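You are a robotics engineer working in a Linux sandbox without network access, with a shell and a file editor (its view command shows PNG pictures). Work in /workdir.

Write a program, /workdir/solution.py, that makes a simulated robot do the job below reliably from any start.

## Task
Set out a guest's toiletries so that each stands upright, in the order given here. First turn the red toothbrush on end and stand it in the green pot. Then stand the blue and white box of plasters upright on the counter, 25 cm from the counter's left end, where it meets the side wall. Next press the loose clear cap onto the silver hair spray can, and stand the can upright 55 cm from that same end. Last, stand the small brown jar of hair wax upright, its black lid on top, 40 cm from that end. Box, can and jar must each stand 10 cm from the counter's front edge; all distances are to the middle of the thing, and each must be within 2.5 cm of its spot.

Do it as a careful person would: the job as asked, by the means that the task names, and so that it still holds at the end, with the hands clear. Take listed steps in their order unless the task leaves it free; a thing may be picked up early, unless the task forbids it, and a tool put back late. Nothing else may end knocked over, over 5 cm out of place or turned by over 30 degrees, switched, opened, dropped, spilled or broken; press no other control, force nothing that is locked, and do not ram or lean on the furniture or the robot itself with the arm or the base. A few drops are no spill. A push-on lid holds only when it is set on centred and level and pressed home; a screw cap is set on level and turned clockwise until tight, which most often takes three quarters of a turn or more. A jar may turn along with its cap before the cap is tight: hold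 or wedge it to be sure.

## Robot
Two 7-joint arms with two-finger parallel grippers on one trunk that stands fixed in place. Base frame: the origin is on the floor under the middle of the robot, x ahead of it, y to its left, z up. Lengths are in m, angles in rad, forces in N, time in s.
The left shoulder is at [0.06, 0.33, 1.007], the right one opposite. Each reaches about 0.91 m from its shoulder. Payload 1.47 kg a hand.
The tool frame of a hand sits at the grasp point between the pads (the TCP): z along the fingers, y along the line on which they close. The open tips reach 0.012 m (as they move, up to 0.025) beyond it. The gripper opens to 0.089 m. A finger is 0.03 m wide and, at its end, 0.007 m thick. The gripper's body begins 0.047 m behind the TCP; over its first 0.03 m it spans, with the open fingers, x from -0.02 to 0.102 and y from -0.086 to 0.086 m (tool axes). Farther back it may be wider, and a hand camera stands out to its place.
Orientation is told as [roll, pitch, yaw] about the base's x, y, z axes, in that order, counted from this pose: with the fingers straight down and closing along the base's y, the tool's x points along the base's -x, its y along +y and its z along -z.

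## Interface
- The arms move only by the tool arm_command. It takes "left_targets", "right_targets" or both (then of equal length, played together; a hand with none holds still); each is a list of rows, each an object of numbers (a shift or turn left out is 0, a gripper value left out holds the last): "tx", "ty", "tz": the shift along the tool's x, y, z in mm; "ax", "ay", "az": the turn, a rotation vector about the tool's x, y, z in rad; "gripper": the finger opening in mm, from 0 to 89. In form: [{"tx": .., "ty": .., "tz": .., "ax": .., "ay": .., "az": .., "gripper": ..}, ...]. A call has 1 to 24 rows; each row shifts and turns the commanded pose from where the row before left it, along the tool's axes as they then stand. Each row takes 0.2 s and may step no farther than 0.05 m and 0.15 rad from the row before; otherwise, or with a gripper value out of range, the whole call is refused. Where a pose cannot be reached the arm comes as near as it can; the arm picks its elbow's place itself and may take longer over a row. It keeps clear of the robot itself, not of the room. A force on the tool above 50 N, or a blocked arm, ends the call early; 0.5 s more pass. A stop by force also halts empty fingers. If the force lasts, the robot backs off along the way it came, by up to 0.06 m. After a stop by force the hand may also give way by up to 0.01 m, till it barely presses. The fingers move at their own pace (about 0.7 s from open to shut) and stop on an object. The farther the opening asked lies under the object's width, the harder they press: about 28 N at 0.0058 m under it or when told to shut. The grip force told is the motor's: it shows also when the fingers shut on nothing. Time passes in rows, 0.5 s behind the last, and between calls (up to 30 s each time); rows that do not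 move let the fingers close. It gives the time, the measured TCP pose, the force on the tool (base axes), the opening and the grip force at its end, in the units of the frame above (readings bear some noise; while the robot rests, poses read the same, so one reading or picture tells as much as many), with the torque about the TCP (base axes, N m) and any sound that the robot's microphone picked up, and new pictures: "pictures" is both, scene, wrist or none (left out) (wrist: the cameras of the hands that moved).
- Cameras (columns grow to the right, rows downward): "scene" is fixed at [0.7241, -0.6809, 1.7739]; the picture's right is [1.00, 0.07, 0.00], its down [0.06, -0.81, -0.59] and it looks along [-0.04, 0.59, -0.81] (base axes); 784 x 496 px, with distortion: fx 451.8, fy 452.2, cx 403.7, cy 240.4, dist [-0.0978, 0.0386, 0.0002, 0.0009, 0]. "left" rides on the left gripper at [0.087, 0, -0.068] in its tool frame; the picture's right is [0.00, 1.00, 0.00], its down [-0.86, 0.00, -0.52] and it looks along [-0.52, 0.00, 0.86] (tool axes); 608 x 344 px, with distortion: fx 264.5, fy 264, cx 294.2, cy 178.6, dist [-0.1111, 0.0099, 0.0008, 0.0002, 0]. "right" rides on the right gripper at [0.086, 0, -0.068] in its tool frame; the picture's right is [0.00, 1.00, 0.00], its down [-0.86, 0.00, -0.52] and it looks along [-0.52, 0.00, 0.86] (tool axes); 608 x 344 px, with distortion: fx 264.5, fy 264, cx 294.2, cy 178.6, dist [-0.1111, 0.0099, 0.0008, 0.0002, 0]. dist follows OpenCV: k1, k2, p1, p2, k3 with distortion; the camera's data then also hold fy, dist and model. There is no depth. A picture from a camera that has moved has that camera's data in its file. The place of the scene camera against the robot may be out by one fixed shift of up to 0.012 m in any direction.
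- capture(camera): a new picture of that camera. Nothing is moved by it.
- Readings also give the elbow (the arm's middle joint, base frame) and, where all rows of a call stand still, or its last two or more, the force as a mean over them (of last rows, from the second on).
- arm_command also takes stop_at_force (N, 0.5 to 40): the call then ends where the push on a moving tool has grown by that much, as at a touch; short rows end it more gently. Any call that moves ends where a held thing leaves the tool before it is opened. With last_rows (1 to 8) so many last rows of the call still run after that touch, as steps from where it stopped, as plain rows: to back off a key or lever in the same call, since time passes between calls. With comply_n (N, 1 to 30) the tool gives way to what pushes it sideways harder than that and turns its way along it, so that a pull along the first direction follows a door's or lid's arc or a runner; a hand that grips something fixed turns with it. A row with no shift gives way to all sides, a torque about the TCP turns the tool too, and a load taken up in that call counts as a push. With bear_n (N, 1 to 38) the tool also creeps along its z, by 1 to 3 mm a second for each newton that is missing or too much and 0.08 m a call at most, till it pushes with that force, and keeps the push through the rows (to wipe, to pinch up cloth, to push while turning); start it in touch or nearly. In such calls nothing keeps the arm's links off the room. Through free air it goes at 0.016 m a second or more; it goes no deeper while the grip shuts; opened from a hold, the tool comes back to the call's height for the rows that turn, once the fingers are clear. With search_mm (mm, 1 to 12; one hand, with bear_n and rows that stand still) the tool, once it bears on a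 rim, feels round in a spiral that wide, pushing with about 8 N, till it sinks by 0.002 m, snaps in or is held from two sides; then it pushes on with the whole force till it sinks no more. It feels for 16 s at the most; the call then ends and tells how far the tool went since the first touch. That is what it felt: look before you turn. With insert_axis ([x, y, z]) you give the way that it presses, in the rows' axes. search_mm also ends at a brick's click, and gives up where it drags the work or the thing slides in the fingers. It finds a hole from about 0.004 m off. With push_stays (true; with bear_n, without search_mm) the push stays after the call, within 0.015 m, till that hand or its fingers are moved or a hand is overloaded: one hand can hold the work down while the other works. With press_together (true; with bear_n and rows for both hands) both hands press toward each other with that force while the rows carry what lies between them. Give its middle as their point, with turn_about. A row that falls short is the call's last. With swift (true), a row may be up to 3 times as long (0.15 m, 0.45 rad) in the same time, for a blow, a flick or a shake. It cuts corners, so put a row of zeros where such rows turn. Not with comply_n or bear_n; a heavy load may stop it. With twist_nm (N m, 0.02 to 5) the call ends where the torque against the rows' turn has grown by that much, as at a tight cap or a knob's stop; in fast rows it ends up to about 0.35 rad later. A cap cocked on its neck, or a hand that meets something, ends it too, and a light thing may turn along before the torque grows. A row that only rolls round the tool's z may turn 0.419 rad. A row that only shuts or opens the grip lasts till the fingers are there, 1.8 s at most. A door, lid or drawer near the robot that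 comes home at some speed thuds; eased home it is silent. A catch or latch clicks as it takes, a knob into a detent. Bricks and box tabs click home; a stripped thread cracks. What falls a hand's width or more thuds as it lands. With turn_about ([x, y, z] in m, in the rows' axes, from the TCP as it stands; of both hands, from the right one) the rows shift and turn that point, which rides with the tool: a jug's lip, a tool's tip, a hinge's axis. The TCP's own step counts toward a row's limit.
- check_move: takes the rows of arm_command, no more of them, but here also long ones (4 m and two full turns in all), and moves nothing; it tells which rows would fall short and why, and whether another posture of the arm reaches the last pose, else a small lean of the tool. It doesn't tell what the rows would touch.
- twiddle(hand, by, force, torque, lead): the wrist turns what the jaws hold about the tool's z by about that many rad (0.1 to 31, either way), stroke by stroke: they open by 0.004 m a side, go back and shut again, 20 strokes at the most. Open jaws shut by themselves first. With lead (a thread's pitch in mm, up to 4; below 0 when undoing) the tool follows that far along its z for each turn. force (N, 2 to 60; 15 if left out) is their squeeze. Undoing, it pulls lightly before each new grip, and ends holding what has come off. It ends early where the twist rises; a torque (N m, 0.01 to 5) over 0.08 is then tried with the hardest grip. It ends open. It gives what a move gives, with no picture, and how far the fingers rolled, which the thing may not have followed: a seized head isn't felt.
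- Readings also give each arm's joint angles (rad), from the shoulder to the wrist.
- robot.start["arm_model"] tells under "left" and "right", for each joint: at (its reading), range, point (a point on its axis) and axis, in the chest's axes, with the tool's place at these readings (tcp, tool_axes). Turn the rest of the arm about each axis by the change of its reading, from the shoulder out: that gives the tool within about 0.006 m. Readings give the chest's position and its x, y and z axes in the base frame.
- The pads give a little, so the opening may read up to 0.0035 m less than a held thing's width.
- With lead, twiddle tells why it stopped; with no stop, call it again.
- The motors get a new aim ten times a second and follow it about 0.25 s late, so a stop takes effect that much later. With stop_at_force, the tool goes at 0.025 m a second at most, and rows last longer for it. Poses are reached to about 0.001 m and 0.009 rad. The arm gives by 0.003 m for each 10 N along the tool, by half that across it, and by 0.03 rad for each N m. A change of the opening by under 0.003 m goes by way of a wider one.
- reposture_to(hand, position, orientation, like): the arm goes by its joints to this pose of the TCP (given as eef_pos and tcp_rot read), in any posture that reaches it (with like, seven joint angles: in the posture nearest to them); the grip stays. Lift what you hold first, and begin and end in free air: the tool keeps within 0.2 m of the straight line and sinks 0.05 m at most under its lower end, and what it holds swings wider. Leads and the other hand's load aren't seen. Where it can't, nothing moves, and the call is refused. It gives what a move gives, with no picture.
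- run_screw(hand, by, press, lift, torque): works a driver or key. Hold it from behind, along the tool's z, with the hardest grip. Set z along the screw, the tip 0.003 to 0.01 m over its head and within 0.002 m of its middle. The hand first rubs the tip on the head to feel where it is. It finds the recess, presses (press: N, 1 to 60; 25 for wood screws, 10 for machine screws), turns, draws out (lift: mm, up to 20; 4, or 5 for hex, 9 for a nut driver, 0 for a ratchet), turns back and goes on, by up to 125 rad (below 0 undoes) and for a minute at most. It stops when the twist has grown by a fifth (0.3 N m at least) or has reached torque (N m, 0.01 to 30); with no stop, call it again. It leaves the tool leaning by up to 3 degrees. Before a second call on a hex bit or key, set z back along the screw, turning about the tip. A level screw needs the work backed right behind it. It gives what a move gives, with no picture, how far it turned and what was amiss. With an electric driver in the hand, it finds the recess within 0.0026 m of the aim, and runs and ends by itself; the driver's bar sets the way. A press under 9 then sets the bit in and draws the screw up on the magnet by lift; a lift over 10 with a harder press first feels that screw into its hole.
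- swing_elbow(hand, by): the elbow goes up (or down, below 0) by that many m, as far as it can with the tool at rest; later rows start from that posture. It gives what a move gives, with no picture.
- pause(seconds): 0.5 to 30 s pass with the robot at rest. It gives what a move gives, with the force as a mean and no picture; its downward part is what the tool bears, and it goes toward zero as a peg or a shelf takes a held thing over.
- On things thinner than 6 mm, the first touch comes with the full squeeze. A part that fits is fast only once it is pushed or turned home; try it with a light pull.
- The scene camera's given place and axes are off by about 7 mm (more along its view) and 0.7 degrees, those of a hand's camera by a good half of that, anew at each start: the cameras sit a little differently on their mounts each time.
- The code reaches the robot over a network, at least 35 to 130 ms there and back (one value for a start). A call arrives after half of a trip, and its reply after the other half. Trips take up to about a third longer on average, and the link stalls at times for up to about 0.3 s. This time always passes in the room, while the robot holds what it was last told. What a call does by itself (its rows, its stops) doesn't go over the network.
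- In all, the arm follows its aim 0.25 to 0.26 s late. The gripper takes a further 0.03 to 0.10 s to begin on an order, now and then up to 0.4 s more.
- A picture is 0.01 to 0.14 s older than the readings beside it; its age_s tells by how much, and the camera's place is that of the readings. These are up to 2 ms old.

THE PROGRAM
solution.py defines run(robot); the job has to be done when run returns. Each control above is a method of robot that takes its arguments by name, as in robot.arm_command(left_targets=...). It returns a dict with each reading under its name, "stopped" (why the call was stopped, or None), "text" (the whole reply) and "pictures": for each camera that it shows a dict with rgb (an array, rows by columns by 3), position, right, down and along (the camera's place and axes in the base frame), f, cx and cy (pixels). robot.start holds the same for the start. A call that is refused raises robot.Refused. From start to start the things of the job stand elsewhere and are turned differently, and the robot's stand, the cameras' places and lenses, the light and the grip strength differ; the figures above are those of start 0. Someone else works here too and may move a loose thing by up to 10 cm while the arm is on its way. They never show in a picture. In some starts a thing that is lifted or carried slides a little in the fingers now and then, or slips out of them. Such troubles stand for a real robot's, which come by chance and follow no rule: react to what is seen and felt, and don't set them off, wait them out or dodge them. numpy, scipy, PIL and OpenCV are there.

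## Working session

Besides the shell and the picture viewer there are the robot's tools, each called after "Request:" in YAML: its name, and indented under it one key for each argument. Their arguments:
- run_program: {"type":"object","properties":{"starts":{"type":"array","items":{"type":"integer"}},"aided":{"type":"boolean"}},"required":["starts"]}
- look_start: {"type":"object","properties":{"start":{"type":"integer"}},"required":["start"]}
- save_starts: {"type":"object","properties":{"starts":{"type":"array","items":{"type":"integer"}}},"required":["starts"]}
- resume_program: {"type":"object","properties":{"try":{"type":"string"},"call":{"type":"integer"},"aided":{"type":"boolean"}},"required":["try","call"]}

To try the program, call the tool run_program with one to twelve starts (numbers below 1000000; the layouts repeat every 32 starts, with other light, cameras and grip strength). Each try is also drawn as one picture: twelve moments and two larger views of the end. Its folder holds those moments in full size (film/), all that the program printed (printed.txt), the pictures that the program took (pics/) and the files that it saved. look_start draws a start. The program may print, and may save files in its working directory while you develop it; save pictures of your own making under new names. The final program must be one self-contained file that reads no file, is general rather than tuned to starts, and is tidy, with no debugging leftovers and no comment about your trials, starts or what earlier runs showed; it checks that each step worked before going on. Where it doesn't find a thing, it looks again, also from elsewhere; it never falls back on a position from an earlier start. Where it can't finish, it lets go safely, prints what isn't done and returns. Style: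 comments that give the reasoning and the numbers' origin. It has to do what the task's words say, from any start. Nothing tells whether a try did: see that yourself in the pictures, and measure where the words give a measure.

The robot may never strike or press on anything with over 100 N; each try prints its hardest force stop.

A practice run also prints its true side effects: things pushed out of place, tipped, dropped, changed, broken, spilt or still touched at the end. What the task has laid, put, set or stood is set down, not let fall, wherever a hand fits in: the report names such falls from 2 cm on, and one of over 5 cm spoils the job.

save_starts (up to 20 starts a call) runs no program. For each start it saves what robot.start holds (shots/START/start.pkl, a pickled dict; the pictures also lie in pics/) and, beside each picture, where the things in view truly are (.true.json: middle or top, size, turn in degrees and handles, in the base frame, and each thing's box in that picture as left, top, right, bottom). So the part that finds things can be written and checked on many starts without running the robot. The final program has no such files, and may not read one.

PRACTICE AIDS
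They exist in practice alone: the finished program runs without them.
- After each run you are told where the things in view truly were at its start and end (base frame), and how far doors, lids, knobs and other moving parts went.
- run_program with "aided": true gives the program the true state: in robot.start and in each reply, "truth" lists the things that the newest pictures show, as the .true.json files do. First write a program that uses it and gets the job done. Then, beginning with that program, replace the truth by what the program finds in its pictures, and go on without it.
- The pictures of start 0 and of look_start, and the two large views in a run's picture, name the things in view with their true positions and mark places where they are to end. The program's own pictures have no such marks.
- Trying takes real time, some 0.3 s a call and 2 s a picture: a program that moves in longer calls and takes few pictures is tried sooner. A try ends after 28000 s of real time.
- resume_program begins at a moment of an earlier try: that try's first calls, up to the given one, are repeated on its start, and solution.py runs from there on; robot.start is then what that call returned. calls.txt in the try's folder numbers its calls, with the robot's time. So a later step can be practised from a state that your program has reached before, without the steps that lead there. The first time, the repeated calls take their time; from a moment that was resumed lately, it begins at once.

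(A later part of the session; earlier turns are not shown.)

```bash
cd /workdir/dev; cat build.sh; cat parts/10_geometry.py parts/20_arm.py
```

```text
#!/bin/bash
# usage: build.sh [dev]
cd /workdir/dev
python - "$@" <<'PY'
import glob,sys
src='\n\n\n'.join(open(f).read().strip('\n') for f in sorted(glob.glob('parts/[1-6]*.py')))+'\n'
if len(sys.argv)>1: src+=open('spy.py').read()+''.join(open(f).read() for f in sys.argv[2:])
compile(src,'solution.py','exec'); open('/workdir/solution.py','w').write(src); print(len(src.splitlines()),'lines')
PY
"""Set out a guest's toiletries: toothbrush, box of plasters, hair spray, hair wax."""
from dataclasses import dataclass, replace
from itertools import product

import cv2
import numpy as np
from scipy.spatial.transform import Rotation

# ---------------------------------------------------------------------------
# The job and the things (metres, radians, newtons; base frame)
# ---------------------------------------------------------------------------

# The spots, from the task.
FROM_EDGE = 0.10
FROM_WALL = {"box": 0.25, "capped can": 0.55, "jar": 0.40}

COUNTER_Z = 0.816                   # height of the counter top
UP = np.array([0.0, 0.0, 1.0])
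LYING = (-np.pi / 2, np.pi / 2)     # turns that lay a standing thing down

# Half sizes along each thing's own axes; its z points up when it stands as it should.
HALF = {
    "brush": (0.007, 0.007, 0.095),
    "handle": (0.007, 0.007, 0.095),    # the brush again, as it is known while its head is in the hand
    "pot": (0.039, 0.039, 0.050),
    "box": (0.036, 0.013, 0.0525),
    "can": (0.023, 0.023, 0.1025),      # with the spray button
    "capped can": (0.026, 0.026, 0.1055),
    "cap": (0.026, 0.026, 0.030),
    "jar": (0.028, 0.028, 0.036),       # with the lid
}
POT_FLOOR = 0.006     # thickness of the pot's bottom
CAP_SEAT = 0.151      # height of the cap's rim over the can's foot once it is home


def unit(v):
    return v / np.maximum(np.linalg.norm(v, axis=-1, keepdims=True), 1e-12)


def wrap(angle):
    return (angle + np.pi) % (2 * np.pi) - np.pi


def turn(axis, angle):
    """Rotation matrices about the x (0), y (1) or z (2) axis, for any shape of angle."""
    angle = np.asarray(angle, float)
    i, j = (axis + 1) % 3, (axis + 2) % 3
    out = np.zeros(angle.shape + (3, 3))
    out[..., axis, axis] = 1
    out[..., i, i] = out[..., j, j] = np.cos(angle)
    out[..., j, i] = np.sin(angle)
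    out[..., i, j] = -np.sin(angle)
    return out


def apply(rot, v):
    return (rot @ np.asarray(v, float)[..., None])[..., 0]


def transposed(rot):
    return np.swapaxes(rot, -1, -2)


# A hand's pose is [x, y, z, heading, tilt, roll]. With the fingers straight down, the
# heading is the side on which the camera rides. A tilt swings the fingers toward the
# heading and leaves the closing line level; a roll leans the hand along that line.
X, Y, Z, HEADING, TILT, ROLL = range(6)


def tool_axes(pose):
    pose = np.asarray(pose, float)
    return (turn(2, pose[..., HEADING]) @ turn(0, pose[..., ROLL]) @ turn(1, -pose[..., TILT])
            @ np.diag([1.0, -1.0, -1.0]))


def pose_from(position, axes, heading_near):
    """The inverse of tool_axes; of the equal headings, the one nearest to heading_near."""
    heading, roll, pitch = Rotation.from_matrix(axes @ np.diag([1.0, -1.0, -1.0])).as_euler("ZXY")
    return np.r_[position, heading_near + wrap(heading - heading_near), -pitch, roll]


def lattice(*ranges):
    return np.stack(np.meshgrid(*ranges, indexing="ij"), -1).reshape(-1, len(ranges))


def raised(pose, by):
    return pose + np.multiply.outer(by, [0, 0, 1, 0, 0, 0])


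@dataclass
class Thing:
    """A thing's middle and axes: in the base frame or, while it is held, in the tool's."""
    name: str
    centre: np.ndarray
    axes: np.ndarray

    @property
    def half(self):
        return np.array(HALF[self.name])

    @property
    def up(self):
        return self.axes[:, 2]

    @property
    def upright(self):
        return self.up[2] > 0.95

    def moved(self, position, axes):
        return replace(self, centre=position + axes @ self.centre, axes=axes @ self.axes)

    def seen_from(self, position, axes):
        return replace(self, centre=axes.T @ (self.centre - position), axes=axes.T @ self.axes)

    def depth(self):
        """How far the lowest point lies under the middle."""
        down = np.abs(self.axes[2])
        if self.name == "box":
            return down @ self.half
        return np.hypot(down[0], down[1]) * self.half[0] + down[2] * self.half[2]

    def distance(self, points):
        """Signed distance of points (3, ...) from the thing, taken as a block or a cylinder."""
        local = np.tensordot(self.axes.T.astype(points.dtype), points, 1)
        x, y, z = (np.abs(row - shift) for row, shift in zip(local, (self.centre @ self.axes).tolist()))
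        a, b, c = HALF[self.name]
        if self.name == "box":
            return block_distance(block_distance(x - a, y - b), z - c)
        return block_distance(np.sqrt(x * x + y * y) - a, z - c)

    def balls(self):
        """Balls (x, y, z, radius) that fill the thing, for the clearance while it is carried."""
        a, radius, c = self.half
        along = np.linspace(-1, 1, int(c / 0.015) + 2) * (c - radius)
        across = np.linspace(-1, 1, 4) * (a - radius) if self.name == "box" else [0.0]
        balls = [(x, 0, z, radius) for x in across for z in along]
        if self.name == "box":
            balls += [(x * a, y * radius, z * c, 0) for x, y, z in product((-1, 1), repeat=3)]
        else:
            balls += [(radius * np.cos(k), radius * np.sin(k), z, 0)
                      for k in np.arange(6) * np.pi / 3 for z in (-c, c)]
        balls = np.array(balls)
        return np.c_[self.centre + balls[:, :3] @ self.axes.T, balls[:, 3]]


def block_distance(a, b):
    """Signed distance from a corner, given how far points lie outside its two faces."""
    return np.where((a > 0) & (b > 0), np.sqrt(a * a + b * b), np.maximum(a, b))


def standing(name, xy, yaw=0.0):
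    return Thing(name, np.r_[xy[0], xy[1], COUNTER_Z + HALF[name][2]], turn(2, yaw))


def resting(name, axes):
    """A thing that rests on the counter with these axes, as yet at no place in particular."""
    thing = Thing(name, np.zeros(3), axes)
    return replace(thing, centre=(COUNTER_Z + thing.depth()) * UP)


def settled(thing):
    """A thing that is let go on the counter comes to rest on its lowest side."""
    k = np.argmax(np.abs(thing.axes[2]))
    righting, _ = Rotation.align_vectors([UP], [thing.axes[:, k] * np.sign(thing.axes[2, k])])
    return resting(thing.name, righting.as_matrix() @ thing.axes).moved(thing.centre * [1, 1, 0], np.eye(3))


@dataclass
class Counter:
    """The front left corner of the counter top and the way its depth runs."""
    corner: np.ndarray
    yaw: float

    def place(self, from_edge, from_wall):
        return self.corner + apply(turn(2, self.yaw)[:2, :2], np.stack([from_edge, -from_wall], -1))

    def measure(self, points):
        """Distances of points (2 or 3, ...) from the front edge and from the side wall."""
        x, y = points[0] - float(self.corner[0]), points[1] - float(self.corner[1])
        cos, sin = float(np.cos(self.yaw)), float(np.sin(self.yaw))
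        return cos * x + sin * y, sin * x - cos * y

    def top_distance(self, points):
        """Distance from the top; the margin of 0.03 in front takes in the cupboard handles."""
        from_edge, _ = self.measure(points)
        return block_distance(-0.03 - from_edge, points[2] - COUNTER_Z)

    def room_distance(self, points):
        """Distance from the side wall and from the rows of other things at the back."""
        from_edge, from_wall = self.measure(points)
        height = points[2] - COUNTER_Z
        nearest = from_wall
        # Their front (from the edge), their two ends (from the wall) and their height: nail brush
        # and sponge; scrubbing brush; bottles, soap and tap; the back wall.
        for front, left, right, top in ((0.315, 0.36, 0.58, 0.04), (0.46, 0, 0.58, 0.10),
                                        (0.52, 0, 2.0, 0.32), (0.62, 0, 2.0, 2.0)):
            beside = np.maximum(front - from_edge, np.abs(from_wall - (left + right) / 2) - (right - left) / 2)
            nearest = np.minimum(nearest, block_distance(beside, height - top))
        return nearest


# ---------------------------------------------------------------------------
# The arms: a model to plan with, and the means to move
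# ---------------------------------------------------------------------------

OPEN = 0.089
FINGER_HALF_WIDTH = 0.015
FINGER_BALLS = 16       # the first so many balls of hand_balls are the fingers


def tip_reach(gap):
    """How far the tips reach beyond the TCP; they move on an arc as the fingers shut."""
    return np.interp(gap, [0.0, 0.04, 0.065, OPEN], [0.0245, 0.024, 0.020, 0.012])


def lowest_tip(tilt, gap):
    """How far the lowest corner of the fingers lies under the TCP."""
    return tip_reach(gap) * np.cos(tilt) + FINGER_HALF_WIDTH * np.abs(np.sin(tilt))


def hand_balls(gap):
    """Balls (x, y, z, radius) in the tool frame that cover the hand, measured on the gripper."""
    tip, inner = tip_reach(gap), gap / 2
    knuckle_y, knuckle_z = 0.054 + 0.36 * gap, -0.056 - (0.024 - tip)
    balls = [(x, s * (inner + r), tip - back, r) for s in (-1, 1) for x in (-0.009, 0.009)
             for back, r in ((0.004, 0.005), (0.017, 0.0075), (0.030, 0.0075), (0.043, 0.0075))]
    for s in (-1, 1):
        balls += [(0, s * (knuckle_y - 0.009), knuckle_z, 0.011),
                  (0, s * (knuckle_y + inner) / 2, (knuckle_z + tip - 0.045) / 2, 0.011),
                  (-0.010, s * 0.040, -0.060, 0.014), (0.018, s * 0.040, -0.060, 0.014),
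                  (0.004, s * 0.024, -0.076, 0.029), (0, s * 0.018, -0.108, 0.035),
                  (0, s * 0.016, -0.136, 0.038)]
    balls += [(0, 0, z, 0.044) for z in (-0.17, -0.21, -0.25)]
    balls += [(0.093, 0, -0.080, 0.022), (0.060, 0, -0.108, 0.012)]   # the camera and its strut
    balls += [(-0.038, 0, -0.100, 0.027)]                             # the block opposite it
    return np.array(balls)


class Arm:
    """Kinematics from robot.start["arm_model"], for many postures at once."""

    # The links as balls: between which joints, how far along, how far aside along the elbow's axis
    # and outward along the wrist's, radius. The elbow's housing reaches 0.11 to the side, and the
    # forearm bows out by 0.09 to carry the wrist; the rest is a margin.
    LINKS = np.array([(3, 3, 0.0, 0.05, 0, 0.087), (3, 3, 0.0, -0.05, 0, 0.087),
                      (3, 5, 0.3, 0, 0, 0.075), (3, 5, 0.55, 0, 0, 0.065), (3, 5, 0.78, 0, 0.03, 0.075),
                      (5, 5, 0.0, 0, 0.045, 0.062), (5, 5, 0.0, 0, 0, 0.070),
                      (5, 6, 0.4, 0, 0, 0.055), (6, 7, -0.65, 0, 0, 0.062)])

    def __init__(self, model, chest_position, chest_axes):
        chest = np.array(chest_axes).T
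        self.zero = np.array(model["at"])
        self.limits = np.array(model["range"])
        self.points = np.array(model["point"] + [model["tcp"]]) @ chest.T + chest_position
        self.axes = unit(np.array(model["axis"]) @ chest.T)
        self.tool = chest @ np.array(model["tool_axes"]).T
        self.skew = np.array([np.cross(np.eye(3), axis) for axis in self.axes])

    def forward(self, joints):
        """Joint points followed by the TCP, joint axes, and the tool's axes."""
        rot = np.broadcast_to(np.eye(3), (len(joints), 3, 3))
        points, axes = [np.broadcast_to(self.points[0], (len(joints), 3))], []
        for i, skew in enumerate(self.skew):
            angle = (joints[:, i] - self.zero[i])[:, None, None]
            axes.append(rot @ self.axes[i])
            rot = rot @ (np.eye(3) + np.sin(angle) * skew + (1 - np.cos(angle)) * (skew @ skew))
            points.append(points[-1] + rot @ (self.points[i + 1] - self.points[i]))
        return np.stack(points, 1), np.stack(axes, 1), rot @ self.tool

    def link_balls(self, points):
        shoulder, upper, elbow, wrist, flange, tcp = (points[..., k, :] for k in (0, 2, 3, 5, 6, 7))
        elbow_axis = unit(np.cross(upper - shoulder, elbow - upper))
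        wrist_axis = unit(np.cross(flange - wrist, tcp - flange)) * np.sign(self.points[0, Y])
        centres = [points[..., int(a), :] * (1 - along) + points[..., int(b), :] * along
                   + aside * elbow_axis + outward * wrist_axis for a, b, along, aside, outward, _ in self.LINKS]
        return np.stack(centres, -2), self.LINKS[:, 5]

    def follow(self, joints, paths):
        """Postures along paths of poses. The robot takes the least joint motion at each step,
        and so does this. Returns postures, joint points and the miss at each step."""
        joints = np.broadcast_to(joints, (len(paths), 7))
        postures, all_points, misses = [], [], []
        points, axes, rot = self.forward(joints)
        for poses in np.swapaxes(paths, 0, 1):
            wanted = tool_axes(poses)
            for last in (False, False, True):
                off = wanted @ transposed(rot)
                error = np.c_[poses[:, :3] - points[:, 7],
                              (off - transposed(off))[:, [2, 0, 1], [1, 2, 0]] / 2]
                if last:
                    break
                jac = np.concatenate([np.cross(axes, points[:, 7:] - points[:, :7]), axes], 2)
                gram = transposed(jac) @ jac + 1e-5 * np.eye(6)
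                joints = joints + np.clip((jac @ np.linalg.solve(gram, error[..., None]))[..., 0], -0.5, 0.5)
                points, axes, rot = self.forward(joints)
            postures.append(joints)
            all_points.append(points)
            misses.append(np.linalg.norm(error * [1, 1, 1, 0.2, 0.2, 0.2], axis=1))
        return np.stack(postures, 1), np.stack(all_points, 1), np.stack(misses, 1)


def subdivide(routes, step, angle):
    """Poses along routes (..., waypoints, 6), in steps no longer than step and angle."""
    pieces = [routes[..., :1, :]]
    for k in range(routes.shape[-2] - 1):
        begin, leg = routes[..., k:k + 1, :], routes[..., k + 1:k + 2, :] - routes[..., k:k + 1, :]
        # The three angles' axes are at right angles or nearly so.
        count = max(np.linalg.norm(leg[..., :3], axis=-1).max() / step,
                    np.linalg.norm(leg[..., 3:], axis=-1).max() / angle)
        count = int(np.ceil(count - 1e-6))
        pieces.append(begin + leg * (np.arange(1, count + 1) / max(count, 1))[:, None])
    return np.concatenate(pieces, -2)


class Hand:
    """One arm of the robot, moved through poses."""

    def __init__(self, robot, side, readings):
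        self.robot, self.side, self.readings = robot, side, readings
        self.arm = Arm(robot.start["arm_model"][side], readings["chest position"], readings["chest axes"])
        self.shoulder = self.arm.points[0]
        self.pose = pose_from(*self.measured(), np.pi)   # the commanded pose, which rows build on
        self.held = None        # the thing between the fingers, in the tool frame
        self.width = 0.0        # the opening at which the fingers took hold of it
        self.mount = None       # the camera's place, once it is calibrated

    def read(self, what):
        return np.array(self.readings[f"{self.side}_{what}"])

    def measured(self):
        """Position and axes of the tool as read."""
        axes = Rotation.from_euler("xyz", self.read("tcp_rot")).as_matrix() @ np.diag([-1.0, 1.0, -1.0])
        return self.read("eef_pos"), axes

    @property
    def joints(self):
        return self.read("joint angles")

    @property
    def gap(self):
        return float(self.read("finger_gap"))

    def balls(self):
        """Centres and radii of balls that cover the arm and the hand as they stand."""
        position, axes = self.measured()
        links, radii = self.arm.link_balls(self.arm.forward(self.joints[None])[0][0])
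        hand = hand_balls(self.gap)
        return np.vstack([links, position + hand[:, :3] @ axes.T]), np.r_[radii, hand[:, 3]]

    def take(self, reply):
        self.readings.update(reply)
        return reply

    def command(self, rows, **options):
        return self.take(self.robot.arm_command(**{f"{self.side}_targets": rows}, **options))

    def move(self, route, step=0.04, angle=0.13, **options):
        """Go through the route's poses. Returns why the robot stopped early, or None."""
        route = np.vstack([self.pose, route])
        path = subdivide(route, step, angle)
        if len(path) == 1:
            return None
        # The arm comes to rest the nearer to its aim the shorter the last rows are.
        if np.linalg.norm(path[-1, :3] - path[-2, :3]) > 0.004:
            path = np.vstack([path[:-1], path[-2] + np.outer([0.6, 0.87, 0.97, 1], path[-1] - path[-2])])
        for first in range(0, len(path) - 1, 24):
            stopped = self.play(path[first:first + 25], **options)
            position, axes = self.measured()
            line = subdivide(path[first:first + 25], 0.0002, 0.005)
            nearest = line[np.argmin(np.linalg.norm(line[:, :3] - position, axis=1)
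                                     + 0.02 * np.linalg.norm(tool_axes(line) - axes, axis=(1, 2)))]
            reached = pose_from(position, axes, nearest[HEADING])
            if stopped:
                # After a touch that was asked for, the robot's commanded pose lies on the rows'
                # line, as far along as the tool got. After any other stop it is the measured one.
                self.pose = nearest if "as much as was asked" in stopped else reached
                if "left the tool" in stopped:
                    self.grip(0)    # the opening then tells whether anything is still held
                return stopped.split(";")[0]
            # Under a push of 16 N the arm may give by 15 mm; more means that the pose is out of reach.
            if np.linalg.norm((reached - self.pose) * [1, 1, 1, 0.2, 0.2, 0.2]) > 0.025:
                self.play(subdivide(np.array([self.pose, reached]), 0.04, 0.13)[:25])
                return "the arm fell short"
        if not options:
            # Rows are relative, and over long ways their errors add up to several millimetres.
            self.pose = np.r_[position, self.pose[HEADING:]]
        return None

    def play(self, path, **options):
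        """One call's worth of poses, the first of them the commanded pose as it stands."""
        axes = tool_axes(path)
        shifts = apply(transposed(axes[:-1]), np.diff(path[:, :3], axis=0)) * 1000
        turns = Rotation.from_matrix(transposed(axes[:-1]) @ axes[1:]).as_rotvec()
        rows = [dict(zip(("tx", "ty", "tz", "ax", "ay", "az"), row)) for row in np.c_[shifts, turns].tolist()]
        self.pose = path[-1]
        return self.command(rows, **options)["stopped"]

    def usual_posture(self):
        """Joints 1 and 3 drift apart as the arm works, and its elbow then swings out, on the left
        toward the wall. The wrist may get bent the other way, in which it reaches less."""
        joints = self.joints
        joints[[0, 2]] = (joints[0] + joints[2]) / 2 + np.array([-0.15, 0.15])
        if joints[5] < 0:
            joints[4:] = wrap(joints[4] + np.pi), -joints[5], wrap(joints[6] + np.pi)
        return joints

    @property
    def twisted(self):
        return np.abs(self.usual_posture() - self.joints).max() > 0.3

    def straighten(self):
        """Come back to the same pose in the usual posture."""
        try:
            self.take(self.robot.reposture_to(hand=self.side, position=self.read("eef_pos").tolist(),
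                                              orientation=self.read("tcp_rot").tolist(),
                                              like=self.usual_posture().tolist()))
        except self.robot.Refused:
            return
        self.pose = pose_from(*self.measured(), self.pose[HEADING])

    def feel(self, pose, force, step=0.004):
        """Go slowly toward a pose until the tool meets something. True if it did."""
        stopped = self.move([pose], step, stop_at_force=force)
        return stopped is not None and "force" in stopped

    def grip(self, gap):
        self.command([{"gripper": float(np.clip(gap, 0, OPEN)) * 1000}])

    def load(self):
        """The weight that the hand bears, as the mean over a second."""
        return -self.take(self.robot.pause(seconds=1.0))[f"{self.side}_mean force"][Z]
```

```bash
cd /workdir/dev; cat parts/30_plan.py
```

```text
# ---------------------------------------------------------------------------
# Planning: many candidate routes are costed at once and the cheapest is taken
# ---------------------------------------------------------------------------

LEAST_CLEARANCE = 0.004     # twice what the calibrated cameras err by
EASY_CLEARANCE = 0.035      # more room than this earns nothing
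LIFT = 0.015                # a thing rides this high over the counter, so a slip does little harm
HOVER = 0.03                # the tips wait this high over a thing for the last look
OVER_ALL = COUNTER_Z + 0.26  # with the TCP this high, the tips clear the capped can
HEADINGS = np.radians(np.arange(-180, 180, 15))


def carried_points(poses, balls):
    """Centres (3, ball, ...) of balls given in the tool frame, at any shape of poses."""
    axes = np.moveaxis(tool_axes(poses), (-1, -2), (0, 1)).astype(np.float32)
    points = np.swapaxes(np.tensordot(balls[:, :3].astype(np.float32), axes, 1), 0, 1)
    return points + np.moveaxis(poses[..., :3], -1, 0)[:, None].astype(np.float32)


def least(distances, radii):
    """The least clearance of any ball, from the distances (ball, ...) of their centres."""
    return (distances - radii.astype(np.float32).reshape((-1,) + (1,) * (distances.ndim - 1))).min(0)


class Scene:
    """What a hand has to keep clear of. Its fingers may come close to the things in near.
    A plan for later is made with a reserve, so that it still works when its time comes."""

    def __init__(self, counter, things, other, near=(), reserve=False):
        self.counter, self.things, self.near = counter, list(things), near
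        self.margin = 0.003 * reserve
        # The robot swings its elbow about once a joint nears its end, so 0.12 rad are kept in hand.
        self.joint_margin = 0.12 + 0.12 * reserve
        position, axes = other.measured()
        links, radii = other.arm.link_balls(other.arm.forward(other.joints[None])[0][0])
        self.other = (np.vstack([links, position - 0.06 * axes[:, 2], position - 0.17 * axes[:, 2]]),
                      np.r_[radii, 0.12, 0.08])

    def hand_clearance(self, poses, gap):
        balls = hand_balls(gap)
        points = carried_points(poses, balls)
        room = self.counter.room_distance(points)
        # The fingers' height over the counter is set by the grasp itself.
        body = points[:, FINGER_BALLS:]
        close = self.counter.top_distance(body)
        for thing in self.things:
            if thing.name in self.near:
                close = np.minimum(close, thing.distance(body) + 0.01)
            else:
                room = np.minimum(room, thing.distance(points))
        return np.minimum(least(room, balls[:, 3]), least(close, balls[FINGER_BALLS:, 3])) - self.margin

    def load_clearance(self, poses, held):
        """The held thing's distance from other things, and its height over the counter."""
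        balls = held.balls()
        points = carried_points(poses, balls)
        room = self.counter.room_distance(points)
        for thing in self.things:
            room = np.minimum(room, thing.distance(points))
        return least(room, balls[:, 3]) - self.margin, least(points[2], balls[:, 3]) - COUNTER_Z

    def arm_clearances(self, arm, joint_points):
        """Those of the elbow, of the other links, and of the whole from the other arm. They are
        kept apart so that being tight in one respect is no excuse for the others."""
        centres, radii = arm.link_balls(joint_points)
        points = np.moveaxis(centres, (-1, -2), (0, 1))
        room = np.minimum(self.counter.room_distance(points), self.counter.top_distance(points))
        for thing in self.things:
            room = np.minimum(room, thing.distance(points))
        # Toward the other arm, the hand counts as two more balls.
        points = np.concatenate([points, np.moveaxis(joint_points[..., 6:, :], (-1, -2), (0, 1))], 1)
        apart = np.inf
        for centre, radius in zip(*self.other):
            apart = np.minimum(apart, np.sqrt(sum((row - c) ** 2 for row, c in zip(points, centre))) - radius)
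        return np.array([least(room[:2], radii[:2]), least(room[2:], radii[2:]),
                         least(apart, np.r_[radii, 0.08, 0.08])]) - 3 * self.margin


def tightness(clearance, begins_tight=True):
    """Cost of the clearances along paths. A path that begins too tight may not lose room again."""
    so_far = np.maximum.accumulate(clearance, axis=-1)
    needed = np.minimum(LEAST_CLEARANCE, so_far - 0.002) if begins_tight else LEAST_CLEARANCE
    lack = np.clip(1 - clearance / EASY_CLEARANCE, 0, None) ** 2
    return np.where((clearance < needed).any(-1), np.inf, 3 * lack.max(-1) + 3 * lack.mean(-1))


def shape_cost(scene, routes, gap, held=None):
    """Cost of routes for the hand and its load alone: room, length and, if laden, height."""
    paths = subdivide(routes, 0.025, 0.25)
    legs = np.diff(routes, axis=1)
    cost = np.linalg.norm(legs[..., :3], axis=-1).sum(1) + 0.1 * np.abs(legs[..., 3:]).sum((1, 2))
    cost += tightness(scene.hand_clearance(paths, gap))
    tips = paths[:, 1:, Z] - lowest_tip(paths[:, 1:, TILT], gap)
    cost[tips.min(1) < COUNTER_Z - 0.001] = np.inf
    if held is not None:
        room, height = scene.load_clearance(paths, held)
        from_edge, _ = scene.counter.measure(carried_points(paths, held.centre[None])[:, 0])
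        too_low = height < np.minimum(0.006, np.minimum(height[:, :1], height[:, -1:]) - 0.002)
        # Should it slip out, it is to fall from low down and to topple onto the counter, not off it.
        cost += tightness(room) + 6 * height.mean(1) + 30 * np.clip(0.03 + held.half[2] - from_edge, 0, None).mean(1)
        cost[too_low.any(1)] = np.inf
    return cost


def arm_cost(scene, arm, joints, routes):
    """Cost of routes for the arm: reach, joint limits and room. Also the postures at their ends."""
    postures, points, misses = arm.follow(joints, subdivide(routes, 0.04, 0.2))
    spare = np.minimum(postures - arm.limits[:, 0], arm.limits[:, 1] - postures)
    # The elbow is stretched out at 0.4, and close to that it gains hardly any reach.
    spare[..., 3] = np.minimum(spare[..., 3], 0.7 * (postures[..., 3] - 0.43))
    # With the upper arm upright and joint 3 at a right angle, the elbow jumps to the side.
    spare[..., 1] = np.minimum(spare[..., 1], np.hypot(postures[..., 1], np.cos(postures[..., 2])) - 0.35)
    spare = spare.min(-1)
    jumps = np.abs(np.diff(postures, axis=1, prepend=postures[:, :1])).max((1, 2))
    cramped = np.clip(0.5 - spare, 0, None)
    cost = tightness(scene.arm_clearances(arm, points)).sum(0) + 2 * cramped[:, -1] + 2 * cramped.max(1) + jumps
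    needed = np.minimum(scene.joint_margin, spare[:, :1] - 0.02)
    bad = (misses.max(1) > 0.004) | (jumps > 0.6) | (spare < needed).any(1)
    return np.where(bad, np.inf, cost), postures[:, -1]


def rank_routes(scene, hand, joints, routes, cost, gap, held=None, tails=None):
    """Feasible routes as (cost, index, end posture), cheapest first. The arm must also
    manage the tails, which are further waypoints where the load meets its support."""
    order = np.argsort(cost)
    order = order[np.isfinite(cost[order])]
    ranked = []
    for first in range(0, len(order), 200):
        batch = order[first:first + 200]
        total = cost[batch] + shape_cost(scene, routes[batch], gap, held)
        batch, total = batch[np.isfinite(total)], total[np.isfinite(total)]
        if len(batch):
            whole = routes[batch] if tails is None else np.concatenate([routes[batch], tails[batch]], 1)
            extra, ends = arm_cost(scene, hand.arm, joints, whole)
            ranked += [entry for entry in zip(total + extra, batch, ends) if np.isfinite(entry[0])]
        # Costs only add up, so candidates that are dear from the outset cannot win any more.
        if ranked and (first >= 600 or cost[order[first:first + 201][-1]] > min(r[0] for r in ranked) - 1.0):
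            break
    return sorted(ranked, key=lambda entry: entry[0])


def unwound(hand, joints, pose, goals):
    """The goals with their headings turned by whole turns to keep joint 7 within its range."""
    def bearing(p):
        return np.arctan2(p[..., Y] - hand.shoulder[1], p[..., X] - hand.shoulder[0])
    # Joint 7 reads about the heading counted from the arm's bearing; the arms are mirror images.
    now = joints[6] * (1 if hand.side == "left" else -1)
    now += wrap(pose[HEADING] - bearing(pose) - now)
    goals = goals.copy()
    goals[:, HEADING] = (pose[HEADING] + wrap(goals[:, HEADING] - bearing(goals)) - now
                         + bearing(goals) - bearing(pose))
    return goals


def arches(pose, goals, heights):
    """Routes from a pose to each goal that rise to a height, cross over and sink.
    Returns them with the index of each one's goal."""
    routes, index = [], []
    for height in heights:
        rise, cross = np.tile(pose, (len(goals), 1)), goals.copy()
        rise[:, Z] = np.maximum(pose[Z], height)
        cross[:, Z] = np.maximum(goals[:, Z], height)
        routes.append(np.stack([np.tile(pose, (len(goals), 1)), rise, cross, goals], 1))
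        index.append(np.arange(len(goals)))
    return np.concatenate(routes), np.concatenate(index)


def detours(pose, goals, count=800):
    """Routes by way of two scattered poses, for an arm that cannot rise straight from where it is."""
    scatter = np.random.default_rng(0)
    index = scatter.integers(len(goals), size=count)
    first, second = scatter.uniform(-1, 1, (2, count, 6)) * [0.09, 0.09, 0.06, 0.5, 0.5, 0]
    first = raised(pose + first * scatter.uniform(0.3, 1, (count, 1)), 0.04)
    second += first + scatter.uniform(0.2, 0.8, (count, 1)) * (goals[index] - first)
    cross = goals[index]
    second[:, Z], cross[:, Z] = np.maximum([second[:, Z], cross[:, Z]], OVER_ALL)
    return np.stack([np.tile(pose, (count, 1)), first, second, cross, goals[index]], 1), index


def plan_travel(scene, hand, goals, cost, gap, tails=None):
    """Ways for an empty hand to any of the goals: (cost, goal's index, route, end posture).
    It goes over everything if it can, since things may be moved while it is on its way."""
    wound = unwound(hand, hand.joints, hand.pose, goals)
    for routes, index in (arches(hand.pose, wound, [OVER_ALL, OVER_ALL + 0.06]),
                          arches(hand.pose, wound, [COUNTER_Z, COUNTER_Z + 0.16]),
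                          detours(hand.pose, wound)):
        ends = None if tails is None else (tails + (wound - goals)[:, None])[index]
        ranked = rank_routes(scene, hand, hand.joints, routes, cost[index], gap, tails=ends)
        if ranked:
            return [(total, index[i], routes[i], end) for total, i, end in ranked]
    return []


def withdrawn(poses, held):
    """Where the open hand goes from a thing that it has set down: straight up, or back along
    the fingers if the thing stands far above them."""
    axes = tool_axes(poses)
    tall = apply(axes, held.centre)[..., Z] + held.half[2] * np.abs(apply(axes, held.up)[..., Z]) > 0.04
    away = np.where(tall[..., None], -0.07 * axes[..., 2], 0.06 * UP)
    return poses + np.concatenate([away, 0 * away], -1)


def plan_carry(scene, hand, joints, pose, held, gap, ends, cost, rise, near=()):
    """The best way to carry a held thing to rise above any of the end poses, or None.
    Returns (cost, route, end pose). On the way down the fingers may come close to near."""
    ends = unwound(hand, joints, pose, ends)
    descent = subdivide(np.stack([raised(ends, rise), ends, withdrawn(ends, held)], 1), 0.02, 1)
    scene.near, kept = near, scene.near
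    cost = cost + tightness(scene.hand_clearance(descent, min(gap + 0.025, OPEN)), begins_tight=False)
    scene.near = kept
    cost += tightness(scene.load_clearance(raised(ends, rise)[:, None], held)[0], begins_tight=False)
    best = np.argsort(cost)[:24]
    best = best[np.isfinite(cost[best])]
    if not len(best):
        return None
    ends, cost = ends[best], cost[best]
    goals = raised(ends, rise)
    lifted = raised(pose, max(0.0, LIFT - scene.load_clearance(pose, held)[1]))
    routes, index = [], []
    way = goals[:, :2] - pose[:2]
    sideways = unit(way) @ [[0, 1], [-1, 0]]
    # The middle waypoint lies part of the way along, perhaps to one side; the thing gets
    # there at the height of the lift or higher, and with none or all of its turning done.
    for along, aside, extra in product((0.0, 0.5), (0, -0.06, 0.06, -0.13, 0.13), (0, 0.04, 0.08, 0.13, 0.23)):
        for climb_first, turned in ((True, 0.5), (False, 0.0), (False, 1.0)):
            if climb_first and not extra or along == 0 and aside == 0 and not climb_first and not turned:
                continue
            first = np.tile(raised(lifted, extra * climb_first), (len(goals), 1))
            middle = lifted + turned * (goals - lifted)
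            middle[:, :2] = pose[:2] + along * way + aside * sideways
            middle[:, Z] = lifted[Z] + extra
            last = goals.copy()
            last[:, Z] = np.maximum(goals[:, Z], middle[:, Z])
            routes.append(np.stack([np.tile(pose, (len(goals), 1)), first, middle, last, goals], 1))
            index.append(np.c_[np.arange(len(goals)), np.full(len(goals), 6 * abs(aside) + 6 * extra)])
    routes, (index, detour) = np.concatenate(routes), np.concatenate(index).T
    index = index.astype(int)
    tails = np.stack([ends, withdrawn(ends, held)], 1)[index]
    ranked = rank_routes(scene, hand, joints, routes, cost[index] + detour, gap, held, tails)
    if not ranked:
        return None
    total, i, _ = ranked[0]
    return total, routes[i], ends[index[i]]


def holding_poses(held, places, floor=COUNTER_Z, lean=0.0):
    """Poses, for each place and heading, that hold a thing with its lowest point at the floor's
    height and its middle over the place: upright, or after a further tilt by lean."""
    # At tilt t the vertical is (sin t, 0, -cos t) in the tool frame.
    poses = np.zeros((len(HEADINGS), 6))
    poses[:, HEADING] = HEADINGS
    poses[:, TILT] = wrap(np.arctan2(held.up[0], -held.up[2]) + lean)
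    axes = tool_axes(poses)
    poses[:, :3] = (floor + held.moved(0, axes[0]).depth()) * UP - axes @ held.centre
    return (poses + np.pad(np.atleast_2d(places), ((0, 0), (0, 4)))[:, None]).reshape(-1, 6)


@dataclass
class Grasp:
    pose: np.ndarray
    width: float      # of the thing between the pads
    held: Thing       # the thing in the tool frame once the fingers are shut
    cost: float

    @property
    def opening(self):
        """15 mm of play on each side, but less for the thin brush: the hand is slimmer then."""
        return min(self.width + min(0.03, 1.7 * self.width), OPEN)


def grasps_of(thing, into):
    """Ways to take hold of a thing, standing or lying, to bring it into another or onto the counter."""
    found = []

    def add(point, heading, tilt, width, cost, roll=0.0, gripped=thing):
        pose = np.r_[point, heading, tilt, roll]
        # The tips stay 2 mm off the counter.
        pose[Z] = max(pose[Z], COUNTER_Z + 0.002 + lowest_tip(tilt, width))
        found.append(Grasp(pose, width, gripped.seen_from(pose[:3], tool_axes(pose)), cost))

    top = thing.centre + thing.depth() * UP
    if abs(thing.up[2]) < 0.7:
        # Lying: the fingers lean toward its foot, so they still point down once it stands.
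        # To keep off a neighbour, the hand can shift along the thing or roll round it.
        along = np.arctan2(thing.up[1], thing.up[0])
        width = 2 * thing.half[0 if abs(thing.axes[2, 0]) < 0.7 else 1]
        offset = {"box": 0.02, "can": 0.0, "capped can": 0.0}.get(thing.name, 0.005)
        leans, shifts, rolls = np.arange(0, 51, 10), (0, -0.01, 0.01), (0,) if thing.name == "box" else (0, -0.15, 0.15)
        if thing.name == "brush" and into:
            # By the neck, which stays above the pot's rim. It lies so low that the tips have to be level.
            width, offset, leans, shifts, rolls = 0.009, 0.034, (0,), (0, 0.004, -0.008), (0,)
        elif thing.name == "brush":
            # To be laid elsewhere, the thick handle will do.
            offset, leans, shifts = -0.04, np.arange(-40, 41, 10), (0, -0.018, 0.018, -0.036, 0.036)
        for lean, shift, roll in product(np.radians(leans), shifts, rolls):
            point, cost = thing.centre + (offset + shift) * thing.up, 60 * abs(shift) + 6 * abs(roll)
            for heading, tilt in ((along, -lean), (along + np.pi, lean)):
                back = -tool_axes([0, 0, 0, heading, tilt, roll])[:, 2]
                if thing.name == "brush":
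                    # Only the tips get hold of it, and the more firmly the flatter they meet the counter.
                    add(point + 0.017 * back, heading, tilt, width, cost + 6 * abs(lean) + 20 * abs(roll), roll)
                else:
                    add(point + 0.005 * back, heading, tilt, width, cost + 2 * (lean - 0.6) ** 2, roll)
    elif thing.name == "box":
        # Across its thickness. Beside the wall the hand can shift along the box, lean along it,
        # or roll, which tips the box over its lower edge a little as the fingers shut.
        level = thing.axes[:, 0] * [1, 1, 0]
        for flip, tilt, shift, roll in product((0, np.pi), np.radians(np.arange(-40, 41, 10)),
                                               (0, -0.011, 0.011, -0.022, 0.022), np.radians([0, -5, 5, -9, 9])):
            heading = np.arctan2(level[1], level[0]) + flip
            lean = turn(2, heading) @ turn(0, roll) @ turn(2, -heading)
            hinge = np.r_[thing.centre[:2], COUNTER_Z] - np.sign(roll) * thing.half[1] * turn(2, heading)[:, 1]
            tipped = thing.moved(hinge - lean @ hinge, lean)
            point = hinge + lean @ (top - 0.010 * UP + shift * unit(level) - hinge)
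            add(point, heading, tilt, 2 * thing.half[1],
                1.2 * abs(tilt) + 30 * abs(shift) + 8 * abs(roll), roll, tipped)
    else:
        # Round things from any side; the bare can only by its body, well under the button.
        under_top = {"can": 0.085, "jar": 0.012}.get(thing.name, 0.014)
        tilts = [60, 75, 90] if thing.name == "can" else [0, 12, 24, 36, 48]
        for heading, tilt in product(HEADINGS, np.radians(tilts)):
            add(top - under_top * UP, heading, tilt, 2 * thing.half[0], 1.5 * tilt)
    return found
```

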